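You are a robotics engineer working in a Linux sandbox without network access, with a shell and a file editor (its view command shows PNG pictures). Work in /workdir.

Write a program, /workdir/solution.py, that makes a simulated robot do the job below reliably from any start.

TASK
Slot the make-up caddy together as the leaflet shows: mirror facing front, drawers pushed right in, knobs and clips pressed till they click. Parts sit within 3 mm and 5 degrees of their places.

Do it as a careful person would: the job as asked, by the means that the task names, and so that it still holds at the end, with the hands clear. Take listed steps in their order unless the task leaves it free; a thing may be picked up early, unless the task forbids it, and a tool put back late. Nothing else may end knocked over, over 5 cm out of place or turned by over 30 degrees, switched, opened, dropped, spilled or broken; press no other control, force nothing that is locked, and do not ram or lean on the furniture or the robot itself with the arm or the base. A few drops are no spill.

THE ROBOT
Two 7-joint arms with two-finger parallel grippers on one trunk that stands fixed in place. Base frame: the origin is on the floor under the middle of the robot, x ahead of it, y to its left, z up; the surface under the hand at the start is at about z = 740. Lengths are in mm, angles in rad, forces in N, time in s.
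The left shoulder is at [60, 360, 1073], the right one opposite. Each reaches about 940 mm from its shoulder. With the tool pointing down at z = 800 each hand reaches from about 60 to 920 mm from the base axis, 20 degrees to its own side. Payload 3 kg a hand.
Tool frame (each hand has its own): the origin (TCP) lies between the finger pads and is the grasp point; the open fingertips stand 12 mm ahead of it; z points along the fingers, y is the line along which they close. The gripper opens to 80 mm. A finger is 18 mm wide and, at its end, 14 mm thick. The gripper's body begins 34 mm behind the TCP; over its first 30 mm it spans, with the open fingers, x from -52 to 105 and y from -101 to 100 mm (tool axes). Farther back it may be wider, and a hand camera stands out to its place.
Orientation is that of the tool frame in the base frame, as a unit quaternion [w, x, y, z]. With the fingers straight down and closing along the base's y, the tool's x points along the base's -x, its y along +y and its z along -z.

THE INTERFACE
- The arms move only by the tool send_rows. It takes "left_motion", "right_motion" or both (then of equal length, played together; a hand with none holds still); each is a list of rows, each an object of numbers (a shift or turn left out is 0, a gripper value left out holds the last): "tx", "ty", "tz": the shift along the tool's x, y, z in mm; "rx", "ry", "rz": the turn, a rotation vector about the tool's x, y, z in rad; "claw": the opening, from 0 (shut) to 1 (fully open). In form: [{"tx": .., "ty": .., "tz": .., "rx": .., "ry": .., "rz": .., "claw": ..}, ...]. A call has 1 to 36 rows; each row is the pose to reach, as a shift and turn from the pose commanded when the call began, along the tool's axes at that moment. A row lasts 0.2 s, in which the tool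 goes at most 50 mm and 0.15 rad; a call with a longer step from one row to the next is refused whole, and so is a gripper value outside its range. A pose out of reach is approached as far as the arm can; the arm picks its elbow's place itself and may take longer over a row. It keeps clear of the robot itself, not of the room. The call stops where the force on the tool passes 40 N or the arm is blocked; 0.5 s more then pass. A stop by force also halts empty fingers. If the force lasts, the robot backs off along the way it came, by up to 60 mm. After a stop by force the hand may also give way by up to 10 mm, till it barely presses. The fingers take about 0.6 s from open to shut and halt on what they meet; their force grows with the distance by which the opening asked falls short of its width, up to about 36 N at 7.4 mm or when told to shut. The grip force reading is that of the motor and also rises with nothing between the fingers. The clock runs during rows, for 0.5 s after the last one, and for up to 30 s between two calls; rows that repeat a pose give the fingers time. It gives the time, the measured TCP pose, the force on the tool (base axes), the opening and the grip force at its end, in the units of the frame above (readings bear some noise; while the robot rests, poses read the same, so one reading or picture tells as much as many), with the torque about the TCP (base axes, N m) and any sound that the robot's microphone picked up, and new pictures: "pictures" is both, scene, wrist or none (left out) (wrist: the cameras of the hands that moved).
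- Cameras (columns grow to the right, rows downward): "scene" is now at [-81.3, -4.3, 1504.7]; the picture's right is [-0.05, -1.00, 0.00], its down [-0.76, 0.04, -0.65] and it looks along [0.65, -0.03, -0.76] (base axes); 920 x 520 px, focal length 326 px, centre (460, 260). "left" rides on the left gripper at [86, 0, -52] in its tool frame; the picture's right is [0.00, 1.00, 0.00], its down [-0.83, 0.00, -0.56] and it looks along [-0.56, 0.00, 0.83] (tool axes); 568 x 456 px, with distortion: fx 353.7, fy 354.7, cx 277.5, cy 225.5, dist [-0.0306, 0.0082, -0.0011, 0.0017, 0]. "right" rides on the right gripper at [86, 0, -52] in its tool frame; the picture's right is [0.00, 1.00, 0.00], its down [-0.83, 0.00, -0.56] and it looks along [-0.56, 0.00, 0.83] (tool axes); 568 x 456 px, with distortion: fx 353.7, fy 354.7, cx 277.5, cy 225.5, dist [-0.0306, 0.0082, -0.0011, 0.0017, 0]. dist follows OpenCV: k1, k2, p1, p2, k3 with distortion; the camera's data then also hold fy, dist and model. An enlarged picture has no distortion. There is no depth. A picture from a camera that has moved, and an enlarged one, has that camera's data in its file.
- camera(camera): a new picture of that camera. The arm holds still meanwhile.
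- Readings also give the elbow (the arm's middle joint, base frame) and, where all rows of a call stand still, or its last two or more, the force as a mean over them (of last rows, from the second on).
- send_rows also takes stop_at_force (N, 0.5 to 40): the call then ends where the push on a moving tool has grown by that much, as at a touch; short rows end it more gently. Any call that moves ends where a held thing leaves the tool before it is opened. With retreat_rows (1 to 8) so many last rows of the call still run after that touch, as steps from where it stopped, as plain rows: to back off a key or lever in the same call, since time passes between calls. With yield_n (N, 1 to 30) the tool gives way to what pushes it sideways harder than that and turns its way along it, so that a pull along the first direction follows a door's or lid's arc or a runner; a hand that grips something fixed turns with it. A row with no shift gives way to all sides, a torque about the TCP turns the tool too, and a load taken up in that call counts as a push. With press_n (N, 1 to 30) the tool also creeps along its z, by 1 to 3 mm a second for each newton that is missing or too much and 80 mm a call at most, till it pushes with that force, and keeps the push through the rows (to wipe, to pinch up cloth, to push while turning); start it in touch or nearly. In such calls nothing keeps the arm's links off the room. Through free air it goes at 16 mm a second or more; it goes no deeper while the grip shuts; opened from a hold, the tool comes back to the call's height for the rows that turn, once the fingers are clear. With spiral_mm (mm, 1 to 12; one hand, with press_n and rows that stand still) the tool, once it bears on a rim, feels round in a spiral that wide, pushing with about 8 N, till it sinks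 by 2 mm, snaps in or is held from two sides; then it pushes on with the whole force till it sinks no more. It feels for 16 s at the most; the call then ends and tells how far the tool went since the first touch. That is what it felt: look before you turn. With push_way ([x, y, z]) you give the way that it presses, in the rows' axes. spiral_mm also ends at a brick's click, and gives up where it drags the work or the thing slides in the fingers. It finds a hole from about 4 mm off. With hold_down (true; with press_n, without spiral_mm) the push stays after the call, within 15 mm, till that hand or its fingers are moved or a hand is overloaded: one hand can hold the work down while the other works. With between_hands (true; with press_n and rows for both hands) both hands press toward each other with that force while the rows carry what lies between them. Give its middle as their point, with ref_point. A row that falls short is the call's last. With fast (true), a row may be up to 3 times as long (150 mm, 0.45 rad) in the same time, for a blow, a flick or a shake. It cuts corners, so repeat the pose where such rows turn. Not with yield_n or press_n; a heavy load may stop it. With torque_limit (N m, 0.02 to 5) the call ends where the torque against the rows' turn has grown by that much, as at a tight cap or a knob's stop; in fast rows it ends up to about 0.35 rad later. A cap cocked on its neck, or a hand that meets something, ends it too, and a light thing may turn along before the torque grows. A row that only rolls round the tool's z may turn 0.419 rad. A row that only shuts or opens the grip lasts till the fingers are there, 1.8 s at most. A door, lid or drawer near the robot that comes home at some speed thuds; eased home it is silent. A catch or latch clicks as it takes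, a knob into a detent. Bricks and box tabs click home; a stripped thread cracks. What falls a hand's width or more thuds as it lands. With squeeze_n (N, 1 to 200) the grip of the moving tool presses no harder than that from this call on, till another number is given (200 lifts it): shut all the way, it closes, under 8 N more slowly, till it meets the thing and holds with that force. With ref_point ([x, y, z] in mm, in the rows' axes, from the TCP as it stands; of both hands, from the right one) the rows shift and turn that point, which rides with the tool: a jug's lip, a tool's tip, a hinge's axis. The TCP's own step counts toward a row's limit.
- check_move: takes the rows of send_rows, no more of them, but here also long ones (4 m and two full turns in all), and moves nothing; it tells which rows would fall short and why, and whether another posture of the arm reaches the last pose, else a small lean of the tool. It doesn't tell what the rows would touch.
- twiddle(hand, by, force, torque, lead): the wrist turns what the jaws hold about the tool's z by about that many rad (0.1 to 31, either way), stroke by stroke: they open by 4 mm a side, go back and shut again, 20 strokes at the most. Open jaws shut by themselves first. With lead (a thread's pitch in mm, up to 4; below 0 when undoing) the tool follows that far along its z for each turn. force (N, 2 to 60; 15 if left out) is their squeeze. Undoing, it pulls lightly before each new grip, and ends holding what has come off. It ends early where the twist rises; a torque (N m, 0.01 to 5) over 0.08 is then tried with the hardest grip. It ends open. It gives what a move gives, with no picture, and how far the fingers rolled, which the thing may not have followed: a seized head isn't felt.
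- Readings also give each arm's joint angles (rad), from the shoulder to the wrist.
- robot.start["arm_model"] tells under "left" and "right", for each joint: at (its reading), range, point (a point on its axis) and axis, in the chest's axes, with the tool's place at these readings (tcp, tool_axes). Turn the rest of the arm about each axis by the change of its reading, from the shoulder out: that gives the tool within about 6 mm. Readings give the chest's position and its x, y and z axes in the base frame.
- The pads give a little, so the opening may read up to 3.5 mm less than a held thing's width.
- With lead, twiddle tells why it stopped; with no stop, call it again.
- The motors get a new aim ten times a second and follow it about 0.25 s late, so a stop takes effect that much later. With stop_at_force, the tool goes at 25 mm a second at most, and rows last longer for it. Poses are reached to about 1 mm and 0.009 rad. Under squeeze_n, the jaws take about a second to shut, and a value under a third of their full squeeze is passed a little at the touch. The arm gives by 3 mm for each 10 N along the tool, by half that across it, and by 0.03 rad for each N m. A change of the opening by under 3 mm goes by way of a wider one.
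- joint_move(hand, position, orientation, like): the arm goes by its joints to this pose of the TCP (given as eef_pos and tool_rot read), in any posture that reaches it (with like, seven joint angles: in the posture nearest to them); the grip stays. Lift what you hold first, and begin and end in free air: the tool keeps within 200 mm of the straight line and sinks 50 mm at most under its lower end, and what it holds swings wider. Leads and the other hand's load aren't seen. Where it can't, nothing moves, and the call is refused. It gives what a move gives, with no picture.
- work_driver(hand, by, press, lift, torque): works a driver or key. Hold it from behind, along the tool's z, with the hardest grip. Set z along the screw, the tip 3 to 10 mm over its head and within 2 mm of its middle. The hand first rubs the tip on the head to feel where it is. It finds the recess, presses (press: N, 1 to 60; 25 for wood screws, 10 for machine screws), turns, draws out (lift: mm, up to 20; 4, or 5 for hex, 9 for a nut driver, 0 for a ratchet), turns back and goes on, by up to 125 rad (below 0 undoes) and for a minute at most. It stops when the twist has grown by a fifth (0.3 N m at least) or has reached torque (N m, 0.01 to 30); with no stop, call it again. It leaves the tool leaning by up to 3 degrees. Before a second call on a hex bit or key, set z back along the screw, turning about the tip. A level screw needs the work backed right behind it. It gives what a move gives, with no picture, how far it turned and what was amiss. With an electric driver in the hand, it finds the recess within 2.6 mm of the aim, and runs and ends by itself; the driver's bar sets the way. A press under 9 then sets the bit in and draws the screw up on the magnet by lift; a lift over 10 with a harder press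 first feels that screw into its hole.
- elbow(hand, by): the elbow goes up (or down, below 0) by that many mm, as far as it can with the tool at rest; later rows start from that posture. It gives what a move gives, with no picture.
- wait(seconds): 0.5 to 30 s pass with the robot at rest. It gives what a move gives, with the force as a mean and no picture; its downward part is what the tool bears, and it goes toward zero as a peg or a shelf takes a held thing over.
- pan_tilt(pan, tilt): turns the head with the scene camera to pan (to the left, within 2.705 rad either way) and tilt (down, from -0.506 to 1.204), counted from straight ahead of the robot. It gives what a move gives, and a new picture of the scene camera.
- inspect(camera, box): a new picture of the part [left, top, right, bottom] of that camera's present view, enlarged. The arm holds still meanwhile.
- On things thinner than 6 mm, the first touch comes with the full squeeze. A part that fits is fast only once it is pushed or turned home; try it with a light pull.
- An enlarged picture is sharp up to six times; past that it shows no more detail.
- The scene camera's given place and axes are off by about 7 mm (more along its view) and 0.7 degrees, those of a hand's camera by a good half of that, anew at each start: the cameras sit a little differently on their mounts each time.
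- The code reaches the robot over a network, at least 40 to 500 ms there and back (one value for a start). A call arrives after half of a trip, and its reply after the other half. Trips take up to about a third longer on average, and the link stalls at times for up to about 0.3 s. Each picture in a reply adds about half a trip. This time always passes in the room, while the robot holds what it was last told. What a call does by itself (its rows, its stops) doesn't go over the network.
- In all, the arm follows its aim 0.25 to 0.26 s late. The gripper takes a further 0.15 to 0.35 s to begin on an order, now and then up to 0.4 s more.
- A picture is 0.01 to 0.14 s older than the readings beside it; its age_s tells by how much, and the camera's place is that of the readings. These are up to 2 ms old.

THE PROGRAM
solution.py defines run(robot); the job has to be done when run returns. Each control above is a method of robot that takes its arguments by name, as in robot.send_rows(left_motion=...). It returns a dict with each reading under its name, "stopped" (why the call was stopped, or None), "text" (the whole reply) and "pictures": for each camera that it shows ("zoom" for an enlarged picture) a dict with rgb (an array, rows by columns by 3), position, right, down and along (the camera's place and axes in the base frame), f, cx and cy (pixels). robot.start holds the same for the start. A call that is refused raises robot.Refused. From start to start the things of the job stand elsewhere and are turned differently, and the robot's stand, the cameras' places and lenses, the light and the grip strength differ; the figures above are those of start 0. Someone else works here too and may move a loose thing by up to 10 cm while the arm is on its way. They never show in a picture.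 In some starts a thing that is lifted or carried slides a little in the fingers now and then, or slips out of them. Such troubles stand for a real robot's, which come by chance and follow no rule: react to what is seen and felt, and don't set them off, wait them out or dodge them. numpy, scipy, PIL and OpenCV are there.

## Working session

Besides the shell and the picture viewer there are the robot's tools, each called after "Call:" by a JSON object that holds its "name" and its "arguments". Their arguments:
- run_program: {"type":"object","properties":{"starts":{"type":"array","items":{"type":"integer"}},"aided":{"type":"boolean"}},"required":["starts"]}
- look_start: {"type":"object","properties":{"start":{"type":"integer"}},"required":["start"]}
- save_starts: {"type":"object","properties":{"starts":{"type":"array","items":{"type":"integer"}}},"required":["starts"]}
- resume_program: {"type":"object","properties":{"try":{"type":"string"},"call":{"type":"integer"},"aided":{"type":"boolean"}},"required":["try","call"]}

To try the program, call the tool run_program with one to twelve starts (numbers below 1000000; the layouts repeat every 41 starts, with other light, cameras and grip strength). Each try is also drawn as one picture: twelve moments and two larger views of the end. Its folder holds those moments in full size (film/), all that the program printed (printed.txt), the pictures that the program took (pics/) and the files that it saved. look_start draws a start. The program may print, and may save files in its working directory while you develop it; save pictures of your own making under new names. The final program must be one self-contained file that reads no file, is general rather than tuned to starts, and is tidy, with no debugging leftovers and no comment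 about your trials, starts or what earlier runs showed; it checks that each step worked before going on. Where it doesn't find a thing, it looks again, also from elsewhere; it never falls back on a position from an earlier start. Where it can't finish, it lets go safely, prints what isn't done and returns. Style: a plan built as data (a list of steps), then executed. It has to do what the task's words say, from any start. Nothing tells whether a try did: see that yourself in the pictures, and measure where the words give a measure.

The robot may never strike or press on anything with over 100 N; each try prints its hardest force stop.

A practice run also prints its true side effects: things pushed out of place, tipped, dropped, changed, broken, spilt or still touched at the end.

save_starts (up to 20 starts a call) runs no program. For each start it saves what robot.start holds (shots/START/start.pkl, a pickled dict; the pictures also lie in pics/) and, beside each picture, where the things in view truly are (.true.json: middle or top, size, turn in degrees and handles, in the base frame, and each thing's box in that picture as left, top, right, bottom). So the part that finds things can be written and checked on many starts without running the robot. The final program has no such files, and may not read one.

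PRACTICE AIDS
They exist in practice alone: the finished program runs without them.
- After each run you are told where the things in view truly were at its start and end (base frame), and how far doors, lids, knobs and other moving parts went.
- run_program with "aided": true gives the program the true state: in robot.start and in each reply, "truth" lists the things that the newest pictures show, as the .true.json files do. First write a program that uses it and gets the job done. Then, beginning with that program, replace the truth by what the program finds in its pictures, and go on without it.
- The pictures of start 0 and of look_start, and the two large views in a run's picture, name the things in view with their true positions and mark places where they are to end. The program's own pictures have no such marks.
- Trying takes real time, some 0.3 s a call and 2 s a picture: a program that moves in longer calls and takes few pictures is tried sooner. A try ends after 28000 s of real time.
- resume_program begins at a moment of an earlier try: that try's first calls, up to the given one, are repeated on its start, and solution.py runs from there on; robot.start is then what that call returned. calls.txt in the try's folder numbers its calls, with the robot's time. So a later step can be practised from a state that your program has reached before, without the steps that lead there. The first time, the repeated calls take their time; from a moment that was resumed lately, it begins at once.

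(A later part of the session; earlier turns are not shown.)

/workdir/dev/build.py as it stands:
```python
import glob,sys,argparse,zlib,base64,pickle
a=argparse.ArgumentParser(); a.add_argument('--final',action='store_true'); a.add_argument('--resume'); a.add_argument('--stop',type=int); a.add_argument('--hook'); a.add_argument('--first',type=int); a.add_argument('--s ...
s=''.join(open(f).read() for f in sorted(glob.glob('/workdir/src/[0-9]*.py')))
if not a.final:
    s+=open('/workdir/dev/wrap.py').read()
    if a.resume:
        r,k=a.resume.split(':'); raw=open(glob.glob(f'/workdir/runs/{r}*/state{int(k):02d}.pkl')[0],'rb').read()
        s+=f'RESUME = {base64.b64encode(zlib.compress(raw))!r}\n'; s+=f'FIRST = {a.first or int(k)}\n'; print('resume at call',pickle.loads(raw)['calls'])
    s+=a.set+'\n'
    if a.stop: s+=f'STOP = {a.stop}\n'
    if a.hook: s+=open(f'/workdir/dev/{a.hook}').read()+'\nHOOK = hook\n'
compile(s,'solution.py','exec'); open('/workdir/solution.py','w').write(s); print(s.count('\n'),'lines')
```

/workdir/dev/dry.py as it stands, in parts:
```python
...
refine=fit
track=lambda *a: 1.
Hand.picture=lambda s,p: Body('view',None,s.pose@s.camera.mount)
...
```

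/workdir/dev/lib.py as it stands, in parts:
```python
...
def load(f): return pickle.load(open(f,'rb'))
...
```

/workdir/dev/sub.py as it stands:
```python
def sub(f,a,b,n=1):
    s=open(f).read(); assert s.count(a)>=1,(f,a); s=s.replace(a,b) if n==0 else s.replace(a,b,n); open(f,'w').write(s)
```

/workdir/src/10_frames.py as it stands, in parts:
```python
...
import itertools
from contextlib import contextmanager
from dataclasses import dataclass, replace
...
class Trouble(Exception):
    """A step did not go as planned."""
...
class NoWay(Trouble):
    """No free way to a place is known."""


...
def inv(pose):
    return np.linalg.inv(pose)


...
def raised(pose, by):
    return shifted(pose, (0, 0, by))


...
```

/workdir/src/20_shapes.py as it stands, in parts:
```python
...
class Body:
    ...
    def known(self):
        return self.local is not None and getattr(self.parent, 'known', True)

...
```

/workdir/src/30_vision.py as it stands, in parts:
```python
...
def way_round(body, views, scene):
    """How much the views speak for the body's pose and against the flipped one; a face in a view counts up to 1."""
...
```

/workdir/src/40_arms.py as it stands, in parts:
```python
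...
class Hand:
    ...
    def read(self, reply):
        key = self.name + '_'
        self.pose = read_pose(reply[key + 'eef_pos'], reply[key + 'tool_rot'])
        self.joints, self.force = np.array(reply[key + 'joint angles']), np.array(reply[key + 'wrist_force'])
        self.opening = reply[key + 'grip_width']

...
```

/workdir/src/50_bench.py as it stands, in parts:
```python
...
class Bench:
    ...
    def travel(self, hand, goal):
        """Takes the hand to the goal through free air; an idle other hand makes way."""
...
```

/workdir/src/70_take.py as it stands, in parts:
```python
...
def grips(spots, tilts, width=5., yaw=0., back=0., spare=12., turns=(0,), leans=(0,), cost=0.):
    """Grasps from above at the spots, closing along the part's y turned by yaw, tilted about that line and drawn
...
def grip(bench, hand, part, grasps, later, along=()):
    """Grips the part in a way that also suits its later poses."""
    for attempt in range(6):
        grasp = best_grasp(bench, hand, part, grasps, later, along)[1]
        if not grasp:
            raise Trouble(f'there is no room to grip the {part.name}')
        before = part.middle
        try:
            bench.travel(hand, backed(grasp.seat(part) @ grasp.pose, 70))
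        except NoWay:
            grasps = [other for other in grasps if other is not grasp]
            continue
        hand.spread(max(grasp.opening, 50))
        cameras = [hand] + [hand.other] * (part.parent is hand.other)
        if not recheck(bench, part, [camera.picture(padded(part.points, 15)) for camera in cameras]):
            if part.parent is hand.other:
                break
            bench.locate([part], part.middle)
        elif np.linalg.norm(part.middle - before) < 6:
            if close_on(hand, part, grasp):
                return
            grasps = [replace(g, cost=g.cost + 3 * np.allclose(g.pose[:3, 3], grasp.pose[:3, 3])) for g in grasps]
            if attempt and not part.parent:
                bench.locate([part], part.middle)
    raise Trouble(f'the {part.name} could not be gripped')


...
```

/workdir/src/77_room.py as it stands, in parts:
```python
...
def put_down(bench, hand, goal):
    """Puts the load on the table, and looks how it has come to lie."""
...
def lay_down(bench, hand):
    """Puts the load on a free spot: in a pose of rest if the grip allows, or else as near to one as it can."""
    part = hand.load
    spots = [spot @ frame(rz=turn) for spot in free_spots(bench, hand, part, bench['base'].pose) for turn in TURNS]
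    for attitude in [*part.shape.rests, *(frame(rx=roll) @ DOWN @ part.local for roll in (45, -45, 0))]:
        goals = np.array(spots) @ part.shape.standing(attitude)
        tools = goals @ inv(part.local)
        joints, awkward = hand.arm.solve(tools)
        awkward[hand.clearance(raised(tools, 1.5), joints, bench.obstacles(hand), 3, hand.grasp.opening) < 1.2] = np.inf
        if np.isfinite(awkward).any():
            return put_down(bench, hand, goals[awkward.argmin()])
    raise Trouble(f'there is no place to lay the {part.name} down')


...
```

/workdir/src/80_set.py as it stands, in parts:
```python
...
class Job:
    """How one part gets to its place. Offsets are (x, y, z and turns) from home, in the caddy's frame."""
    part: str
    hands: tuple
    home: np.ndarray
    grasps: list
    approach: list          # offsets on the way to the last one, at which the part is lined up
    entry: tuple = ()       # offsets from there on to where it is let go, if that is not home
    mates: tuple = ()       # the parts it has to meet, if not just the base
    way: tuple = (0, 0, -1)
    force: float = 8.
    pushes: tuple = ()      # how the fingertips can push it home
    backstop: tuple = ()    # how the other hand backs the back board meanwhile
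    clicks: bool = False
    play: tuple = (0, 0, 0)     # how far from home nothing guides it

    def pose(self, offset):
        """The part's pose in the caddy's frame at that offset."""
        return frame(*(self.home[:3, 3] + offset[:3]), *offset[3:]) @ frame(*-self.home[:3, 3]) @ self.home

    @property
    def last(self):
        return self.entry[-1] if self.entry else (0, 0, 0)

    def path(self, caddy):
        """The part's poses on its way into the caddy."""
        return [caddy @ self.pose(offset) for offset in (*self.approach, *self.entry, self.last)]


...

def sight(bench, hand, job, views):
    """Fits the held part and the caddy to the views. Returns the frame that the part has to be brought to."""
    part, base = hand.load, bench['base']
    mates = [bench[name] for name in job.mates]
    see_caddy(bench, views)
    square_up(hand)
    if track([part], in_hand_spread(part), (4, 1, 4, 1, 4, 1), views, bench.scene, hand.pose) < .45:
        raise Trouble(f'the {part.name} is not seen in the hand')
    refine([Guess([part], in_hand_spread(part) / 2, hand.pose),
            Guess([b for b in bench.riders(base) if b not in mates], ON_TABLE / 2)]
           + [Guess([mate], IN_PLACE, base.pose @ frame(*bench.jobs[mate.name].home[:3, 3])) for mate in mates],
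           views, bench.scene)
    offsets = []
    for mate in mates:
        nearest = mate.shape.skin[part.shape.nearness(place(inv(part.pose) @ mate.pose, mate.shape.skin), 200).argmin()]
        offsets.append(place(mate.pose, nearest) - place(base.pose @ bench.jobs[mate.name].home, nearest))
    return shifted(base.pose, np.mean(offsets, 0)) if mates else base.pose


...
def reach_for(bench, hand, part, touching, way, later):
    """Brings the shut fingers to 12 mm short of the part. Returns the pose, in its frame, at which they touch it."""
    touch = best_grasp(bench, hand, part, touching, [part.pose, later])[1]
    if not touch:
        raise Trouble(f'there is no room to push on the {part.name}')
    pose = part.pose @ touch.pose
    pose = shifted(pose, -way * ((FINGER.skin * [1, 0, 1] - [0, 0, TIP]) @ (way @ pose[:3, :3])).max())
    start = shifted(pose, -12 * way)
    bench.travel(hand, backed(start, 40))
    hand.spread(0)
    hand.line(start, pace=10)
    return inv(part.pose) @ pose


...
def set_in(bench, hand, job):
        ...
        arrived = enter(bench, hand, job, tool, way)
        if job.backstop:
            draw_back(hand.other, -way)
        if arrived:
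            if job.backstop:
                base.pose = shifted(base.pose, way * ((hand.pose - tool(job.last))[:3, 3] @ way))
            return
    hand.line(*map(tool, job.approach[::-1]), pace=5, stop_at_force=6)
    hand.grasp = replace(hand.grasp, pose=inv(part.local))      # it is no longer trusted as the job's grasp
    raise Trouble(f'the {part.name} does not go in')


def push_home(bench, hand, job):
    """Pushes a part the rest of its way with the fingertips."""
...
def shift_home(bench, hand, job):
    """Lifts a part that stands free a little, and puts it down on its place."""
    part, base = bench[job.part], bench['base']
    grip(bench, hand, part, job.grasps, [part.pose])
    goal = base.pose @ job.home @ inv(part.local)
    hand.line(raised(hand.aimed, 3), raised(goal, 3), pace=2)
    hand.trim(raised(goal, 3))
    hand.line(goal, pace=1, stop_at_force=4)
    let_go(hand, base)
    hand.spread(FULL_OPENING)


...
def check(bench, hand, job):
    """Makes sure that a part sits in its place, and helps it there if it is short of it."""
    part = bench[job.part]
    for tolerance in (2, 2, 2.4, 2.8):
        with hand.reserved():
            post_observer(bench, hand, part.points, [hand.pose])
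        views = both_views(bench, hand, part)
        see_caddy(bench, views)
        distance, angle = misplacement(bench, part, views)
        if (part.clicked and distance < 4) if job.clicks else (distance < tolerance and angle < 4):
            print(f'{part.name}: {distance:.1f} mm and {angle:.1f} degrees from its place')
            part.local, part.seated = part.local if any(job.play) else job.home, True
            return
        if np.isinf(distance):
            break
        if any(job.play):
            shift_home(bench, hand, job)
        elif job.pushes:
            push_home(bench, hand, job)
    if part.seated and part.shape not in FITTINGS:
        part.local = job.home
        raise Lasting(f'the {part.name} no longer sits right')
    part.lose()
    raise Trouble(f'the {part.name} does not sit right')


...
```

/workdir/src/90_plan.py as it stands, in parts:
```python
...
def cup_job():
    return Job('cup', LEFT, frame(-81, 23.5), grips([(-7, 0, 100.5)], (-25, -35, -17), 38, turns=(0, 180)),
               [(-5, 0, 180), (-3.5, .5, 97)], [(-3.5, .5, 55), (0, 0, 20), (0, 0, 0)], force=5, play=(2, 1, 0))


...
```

```bash
cd /workdir && python - <<'E'
exec(open('dev/sub.py').read())
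f='src/80_set.py'
sub(f,"""    play: tuple = (0, 0, 0)     # how far from home nothing guides it
""","""    play: tuple = (0, 0, 0)     # how far from home nothing guides it
    shifts: tuple = ()      # grasps by which it can be shifted within that play
""")
sub(f,"""        raise Trouble(f'the {part.name} is not seen in the hand')
""","""        raise Trouble(f'the {part.name} is not seen in the hand')
    if part.shape.mark is not None and way_round(part, views, bench.scene) < -.5:
        part.local = part.local @ part.shape.flip
        distrust_grasp(hand)
        raise Trouble(f'the {part.name} is held the wrong way round')
""")
sub(f,"""def sight(bench, hand, job, views):""",'''def distrust_grasp(hand):
    """From now on the hand's grasp does not count as one of the job's, so the part is gripped anew."""
    hand.grasp = replace(hand.grasp, pose=inv(hand.load.local))


def sight(bench, hand, job, views):''')
sub(f,"""    hand.grasp = replace(hand.grasp, pose=inv(part.local))      # it is no longer trusted as the job's grasp
""","""    distrust_grasp(hand)
""")
sub(f,"grip(bench, hand, part, job.grasps, [part.pose])","grip(bench, hand, part, job.shifts, [part.pose])")
sub(f,"""        if any(job.play):
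            shift_home(bench, hand, job)
        elif job.pushes:
            push_home(bench, hand, job)
""","""        with suppress(NoWay):
            (shift_home if job.shifts else push_home)(bench, hand, job)
""")
sub(f,"raise Trouble(f'there is no room to push on the {part.name}')","raise NoWay(f'there is no room to push on the {part.name}')")
sub('src/70_take.py',"raise Trouble(f'there is no room to grip the {part.name}')","raise NoWay(f'there is no room to grip the {part.name}')")
sub('src/10_frames.py',"from contextlib import contextmanager","from contextlib import contextmanager, suppress")
sub('src/90_plan.py',"""force=5, play=(2, 1, 0))""","""force=5, play=(2, 1, 0),
               shifts=grips([(-7, 0, 100.5), (-12, 0, 102), (-17, 0, 103)], (-25, -35, -17), 38, turns=(0, 180)))""")
E
grep -n "NoWay" src/*.py; ls dev/h_*; sed -n 130,279p src/40_arms.py
```

```text
src/10_frames.py:29:class NoWay(Trouble):
src/50_bench.py:92:            raise NoWay(f'a place is out of the {hand.name} hand\'s reach')
src/50_bench.py:100:            raise NoWay(f'there is no free way for the {hand.name} hand')
src/50_bench.py:152:        except NoWay:
src/70_take.py:115:            raise NoWay(f'there is no room to grip the {part.name}')
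src/70_take.py:119:        except NoWay:
src/80_set.py:109:        raise NoWay(f'there is no room to push on the {part.name}')
src/80_set.py:251:        with suppress(NoWay):
dev/h_clip.py
dev/h_err.py
dev/h_ik.py
dev/h_wall.py
        self.opening = reply[key + 'grip_width']

    def call(self, control, **arguments):
        """Uses a control of the robot, and tells whether it ran to its end."""
        try:
            self.reply = getattr(self.robot, control)(**arguments)
        except self.robot.Refused as refusal:
            raise Refusal(f'{control} was refused: {refusal}')
        for hand in (self, self.other):
            hand.read(self.reply)
        if self.working_on and 'snap' in str(self.reply.get('heard')):
            self.working_on.clicked = True
        if self.reply['stopped']:
            self.aimed = self.pose
        for hand in (self, self.other):
            if hand.load and hand.opening < 1.2:
                part, hand.load, self.aimed = hand.load, None, self.pose
                part.lose()
                raise Trouble(f'the {part.name} slipped out of the fingers')
        return not self.reply['stopped']

    def rows(self, rows, **options):
        return self.call('send_rows', **{self.name + '_motion': rows}, **options)

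    def line(self, *poses, pace=20., **options):
        """Takes the tool through the poses on straight lines, at most pace mm a row."""
        path = [self.aimed]
        for pose in poses:
            path.extend(between(path[-1], pose, pace, min(pace / 3 + .5, 6)))
        for first in range(0, len(path) - 1, 35):
            steps = untwist(inv(path[first]) @ np.array(path[first + 1:first + 36])) * np.repeat([1, np.pi / 180], 3)
            rows = [dict(zip(('tx', 'ty', 'tz', 'rx', 'ry', 'rz'), step)) for step in steps.tolist()]
            if not self.rows(rows + rows[-1:], **options):
                return False
            self.aimed = path[first + len(rows)]
        if gap(self.aimed, self.pose)[0] > 6 + .4 * np.linalg.norm(self.force):
            self.aimed = self.pose
            return False
        return True

    def trim(self, goal, within=.7):
        """Takes the tool to a goal near by, and tries again while it ends too far off."""
        for attempt in range(4):
            if np.all(np.less(gap(goal, self.pose), (within, .36 * within))):
                break
            if attempt:
                self.aimed = self.aimed @ twist(untwist(inv(self.aimed) @ self.pose) / 2)
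            self.line(goal, pace=4)

    def ease(self):
        """Takes the push off whatever the hand bears on."""
        if np.linalg.norm(self.force) > 5:
            self.line(self.pose, pace=2)

    def swing(self, pose, joints):
        """Goes to a pose by the joints, in stages so short that the way is known."""
        count = int((abs(joints - self.joints) * [1, 1, 1, 1, 1, 1, .5]).max() / .9) + 1
        stages = np.linspace(self.joints, joints, count + 1)[1:]
        for stage in zip([*self.arm.forward(stages)[0][:-1], pose], stages):
            self.jump(*stage)

    def jump(self, pose, joints):
        quaternion = np.roll(Rotation.from_matrix(pose[:3, :3]).as_quat(), 1)
        try:
            arrived = self.call('joint_move', hand=self.name, position=pose[:3, 3].tolist(),
                                orientation=quaternion.tolist(), like=joints.tolist())
        except Refusal:
            self.arm.barred.append(joints)
            arrived = self.line(*self.arm.forward(np.linspace(self.joints, joints, 12)[1:-1])[0], pose)
        if not arrived:
            raise Trouble(f'the {self.name} arm was stopped on its way')
        self.aimed = pose

    def spread(self, opening):
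        """Opens or shuts the fingers, and tells whether they got there or to a hold."""
        if opening and abs(opening - self.opening) < 1:
            return True
        return self.rows([{'claw': float(np.clip(opening / FULL_OPENING, 0, 1))}])

    def bodies(self, pose=None, joints=None):
        """The fingers, the links and the hand with its camera, as they are now or at that pose."""
        pose, joints = (self.pose, self.joints) if pose is None else (pose, joints)
        centres, radii = self.arm.balls(joints[None])
        return [Body(self.name, FINGER, pose @ finger) for finger in finger_poses(self.opening)] + [
            Body(self.name, Shape(None, [Balls(centres[0], radii)], step=0), np.eye(4)),
            Body(self.name, PALM_WITH_CAMERA, pose)]

    def clearance(self, poses, joints, obstacles, within=10., opening=None):
        """How near the hand, its load and its arm come to the obstacles at each pose, up to within."""
        fingers = finger_poses(self.opening if opening is None else opening)
        skin = [PALM_WITH_CAMERA.skin, *[place(finger, FINGER.skin) for finger in fingers]]
        if self.load:
            skin.append(place(self.load.local, self.load.shape.skin))
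        result = room_for(np.vstack(skin)[::5 if within > 15 else 1], poses, obstacles, within)
        centres, radii = self.arm.balls(joints)
        for body in obstacles:
            found = body.shape.nearness(place(inv(body.pose), centres.reshape(-1, 3)), within + radii.max())
            result = np.minimum(result, (found.reshape(len(poses), -1) - radii).min(1))
        return result

    @contextmanager
    def reserved(self):
        """Meanwhile the hand is not sent out of the other's way."""
        before, self.busy = self.busy, True
        try:
            yield
        finally:
            self.busy = before

    @contextmanager
    def pretending(self, pose, joints):
        """Meanwhile the hand counts as being at that pose."""
        before, self.pose, self.joints = (self.pose, self.joints), pose, joints
        try:
            yield
        finally:
            self.pose, self.joints = before

    def picture(self, points):
        screens = self.bodies()[:2] + [Body(self.name, PALM, self.pose)] + self.other.bodies()
        return self.camera.picture(self.pose, points, screens)


class Camera:
    """A camera, and its pose on whatever carries it."""

    def __init__(self, name, robot, picture, carrier):
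        self.name, self.robot, self.cast = name, robot, np.zeros(2)
        self.mount = inv(carrier) @ aim(picture['position'], picture['along'], picture['down'])
        self.focal, self.centre = picture['f'], np.array([picture['cx'], picture['cy']])
        self.size = np.array(picture['rgb'].shape[1::-1])

    def faces(self, carrier, point):
        x, y, z = place(inv(carrier @ self.mount), point)
        return np.hypot(x, y) < .5 * z < 250

    def picture(self, carrier, points, screens):
        """An enlarged picture of the region that holds the points."""
        local = place(inv(carrier @ self.mount), points)
        pixels = local[:, :2] / np.maximum(local[:, 2:], 10) * self.focal + self.centre
        low, high = np.clip([pixels.min(0) - 10, pixels.max(0) + 10], 0, self.size)
        extent = self.size * np.clip(((high - low) / self.size).max(), 1 / 6, 1)
        corner = np.clip((low + high - extent) / 2, 0, self.size - extent)
        reply = self.robot.inspect(camera=self.name, box=[int(round(v)) for v in (*corner, *(corner + extent))])
        return View(reply['pictures']['zoom'], carrier @ self.mount, screens, self.cast)

    def balance(self, view, white, scene):
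        """Learns the camera's colour cast from a white body."""
        tints = view.look_up(view.tint, view.project(view.skin_of([white], scene)[0])[0])
        self.cast = self.cast + np.clip(np.median(tints, 0) - TINTS['white'], -.1, .1)
```

```bash
cd /workdir && python - <<'E'
exec(open('dev/sub.py').read())
sub('src/77_room.py',"""        if np.isfinite(awkward).any():
            return put_down(bench, hand, goals[awkward.argmin()])
""","""        for k in np.argsort(awkward)[:min(np.isfinite(awkward).sum(), 4)]:
            try:
                bench.travel(hand, raised(tools[k], 40))
            except NoWay:
                continue
            return put_down(bench, hand, goals[k])
""")
sub('src/10_frames.py','"""No free way to a place is known."""','"""No free way to a place is known, or the hand has no room there."""')
E
python dev/dry.py 24 2>&1 | tail; python dev/build.py
```

```text
  File "/workdir/src/80_set.py", line 61, in sight
    if part.shape.mark is not None and way_round(part, views, bench.scene) < -.5:
                                       ~~~~~~~~~^^^^^^^^^^^^^^^^^^^^^^^^^^
  File "/workdir/src/30_vision.py", line 268, in way_round
    contrasts = [mark_contrast(view, body, scene) for view in views]
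                 ~~~~~~~~~~~~~^^^^^^^^^^^^^^^^^^^
  File "/workdir/src/30_vision.py", line 257, in mark_contrast
    shown = view.unhidden(points[:, 0], scene)
            ^^^^^^^^^^^^^
AttributeError: 'Body' object has no attribute 'unhidden'
2904 lines
```

```bash
cd /workdir && sed -i 's/^track=lambda \*a: 1\./track=way_round=lambda *a: 1./' dev/dry.py && python dev/dry.py 24 2>&1 | tail -5; python dev/build.py; df -h /workdir | tail -1
```

```text
     aside clear the site : right clip [656.3  -60.09 746.25] -> [390.   220.   746.25] True 4s
     aside left divider : cup [770.   382.   789.75] -> [530.   380.   789.75] True 1s
     aside clear round the caddy again : left clip [430.   320.   746.25] -> [410.   120.   746.25] True 10s
     aside upper drawer : upper drawer [ 552.  -447.   758.5] -> [ 450.  -380.   758.5] True 2s
   site [485.   -64.99  -0.  ] calls 631 70s
2904 lines
/dev/vda        252G  7.2G   74G   9% /
```

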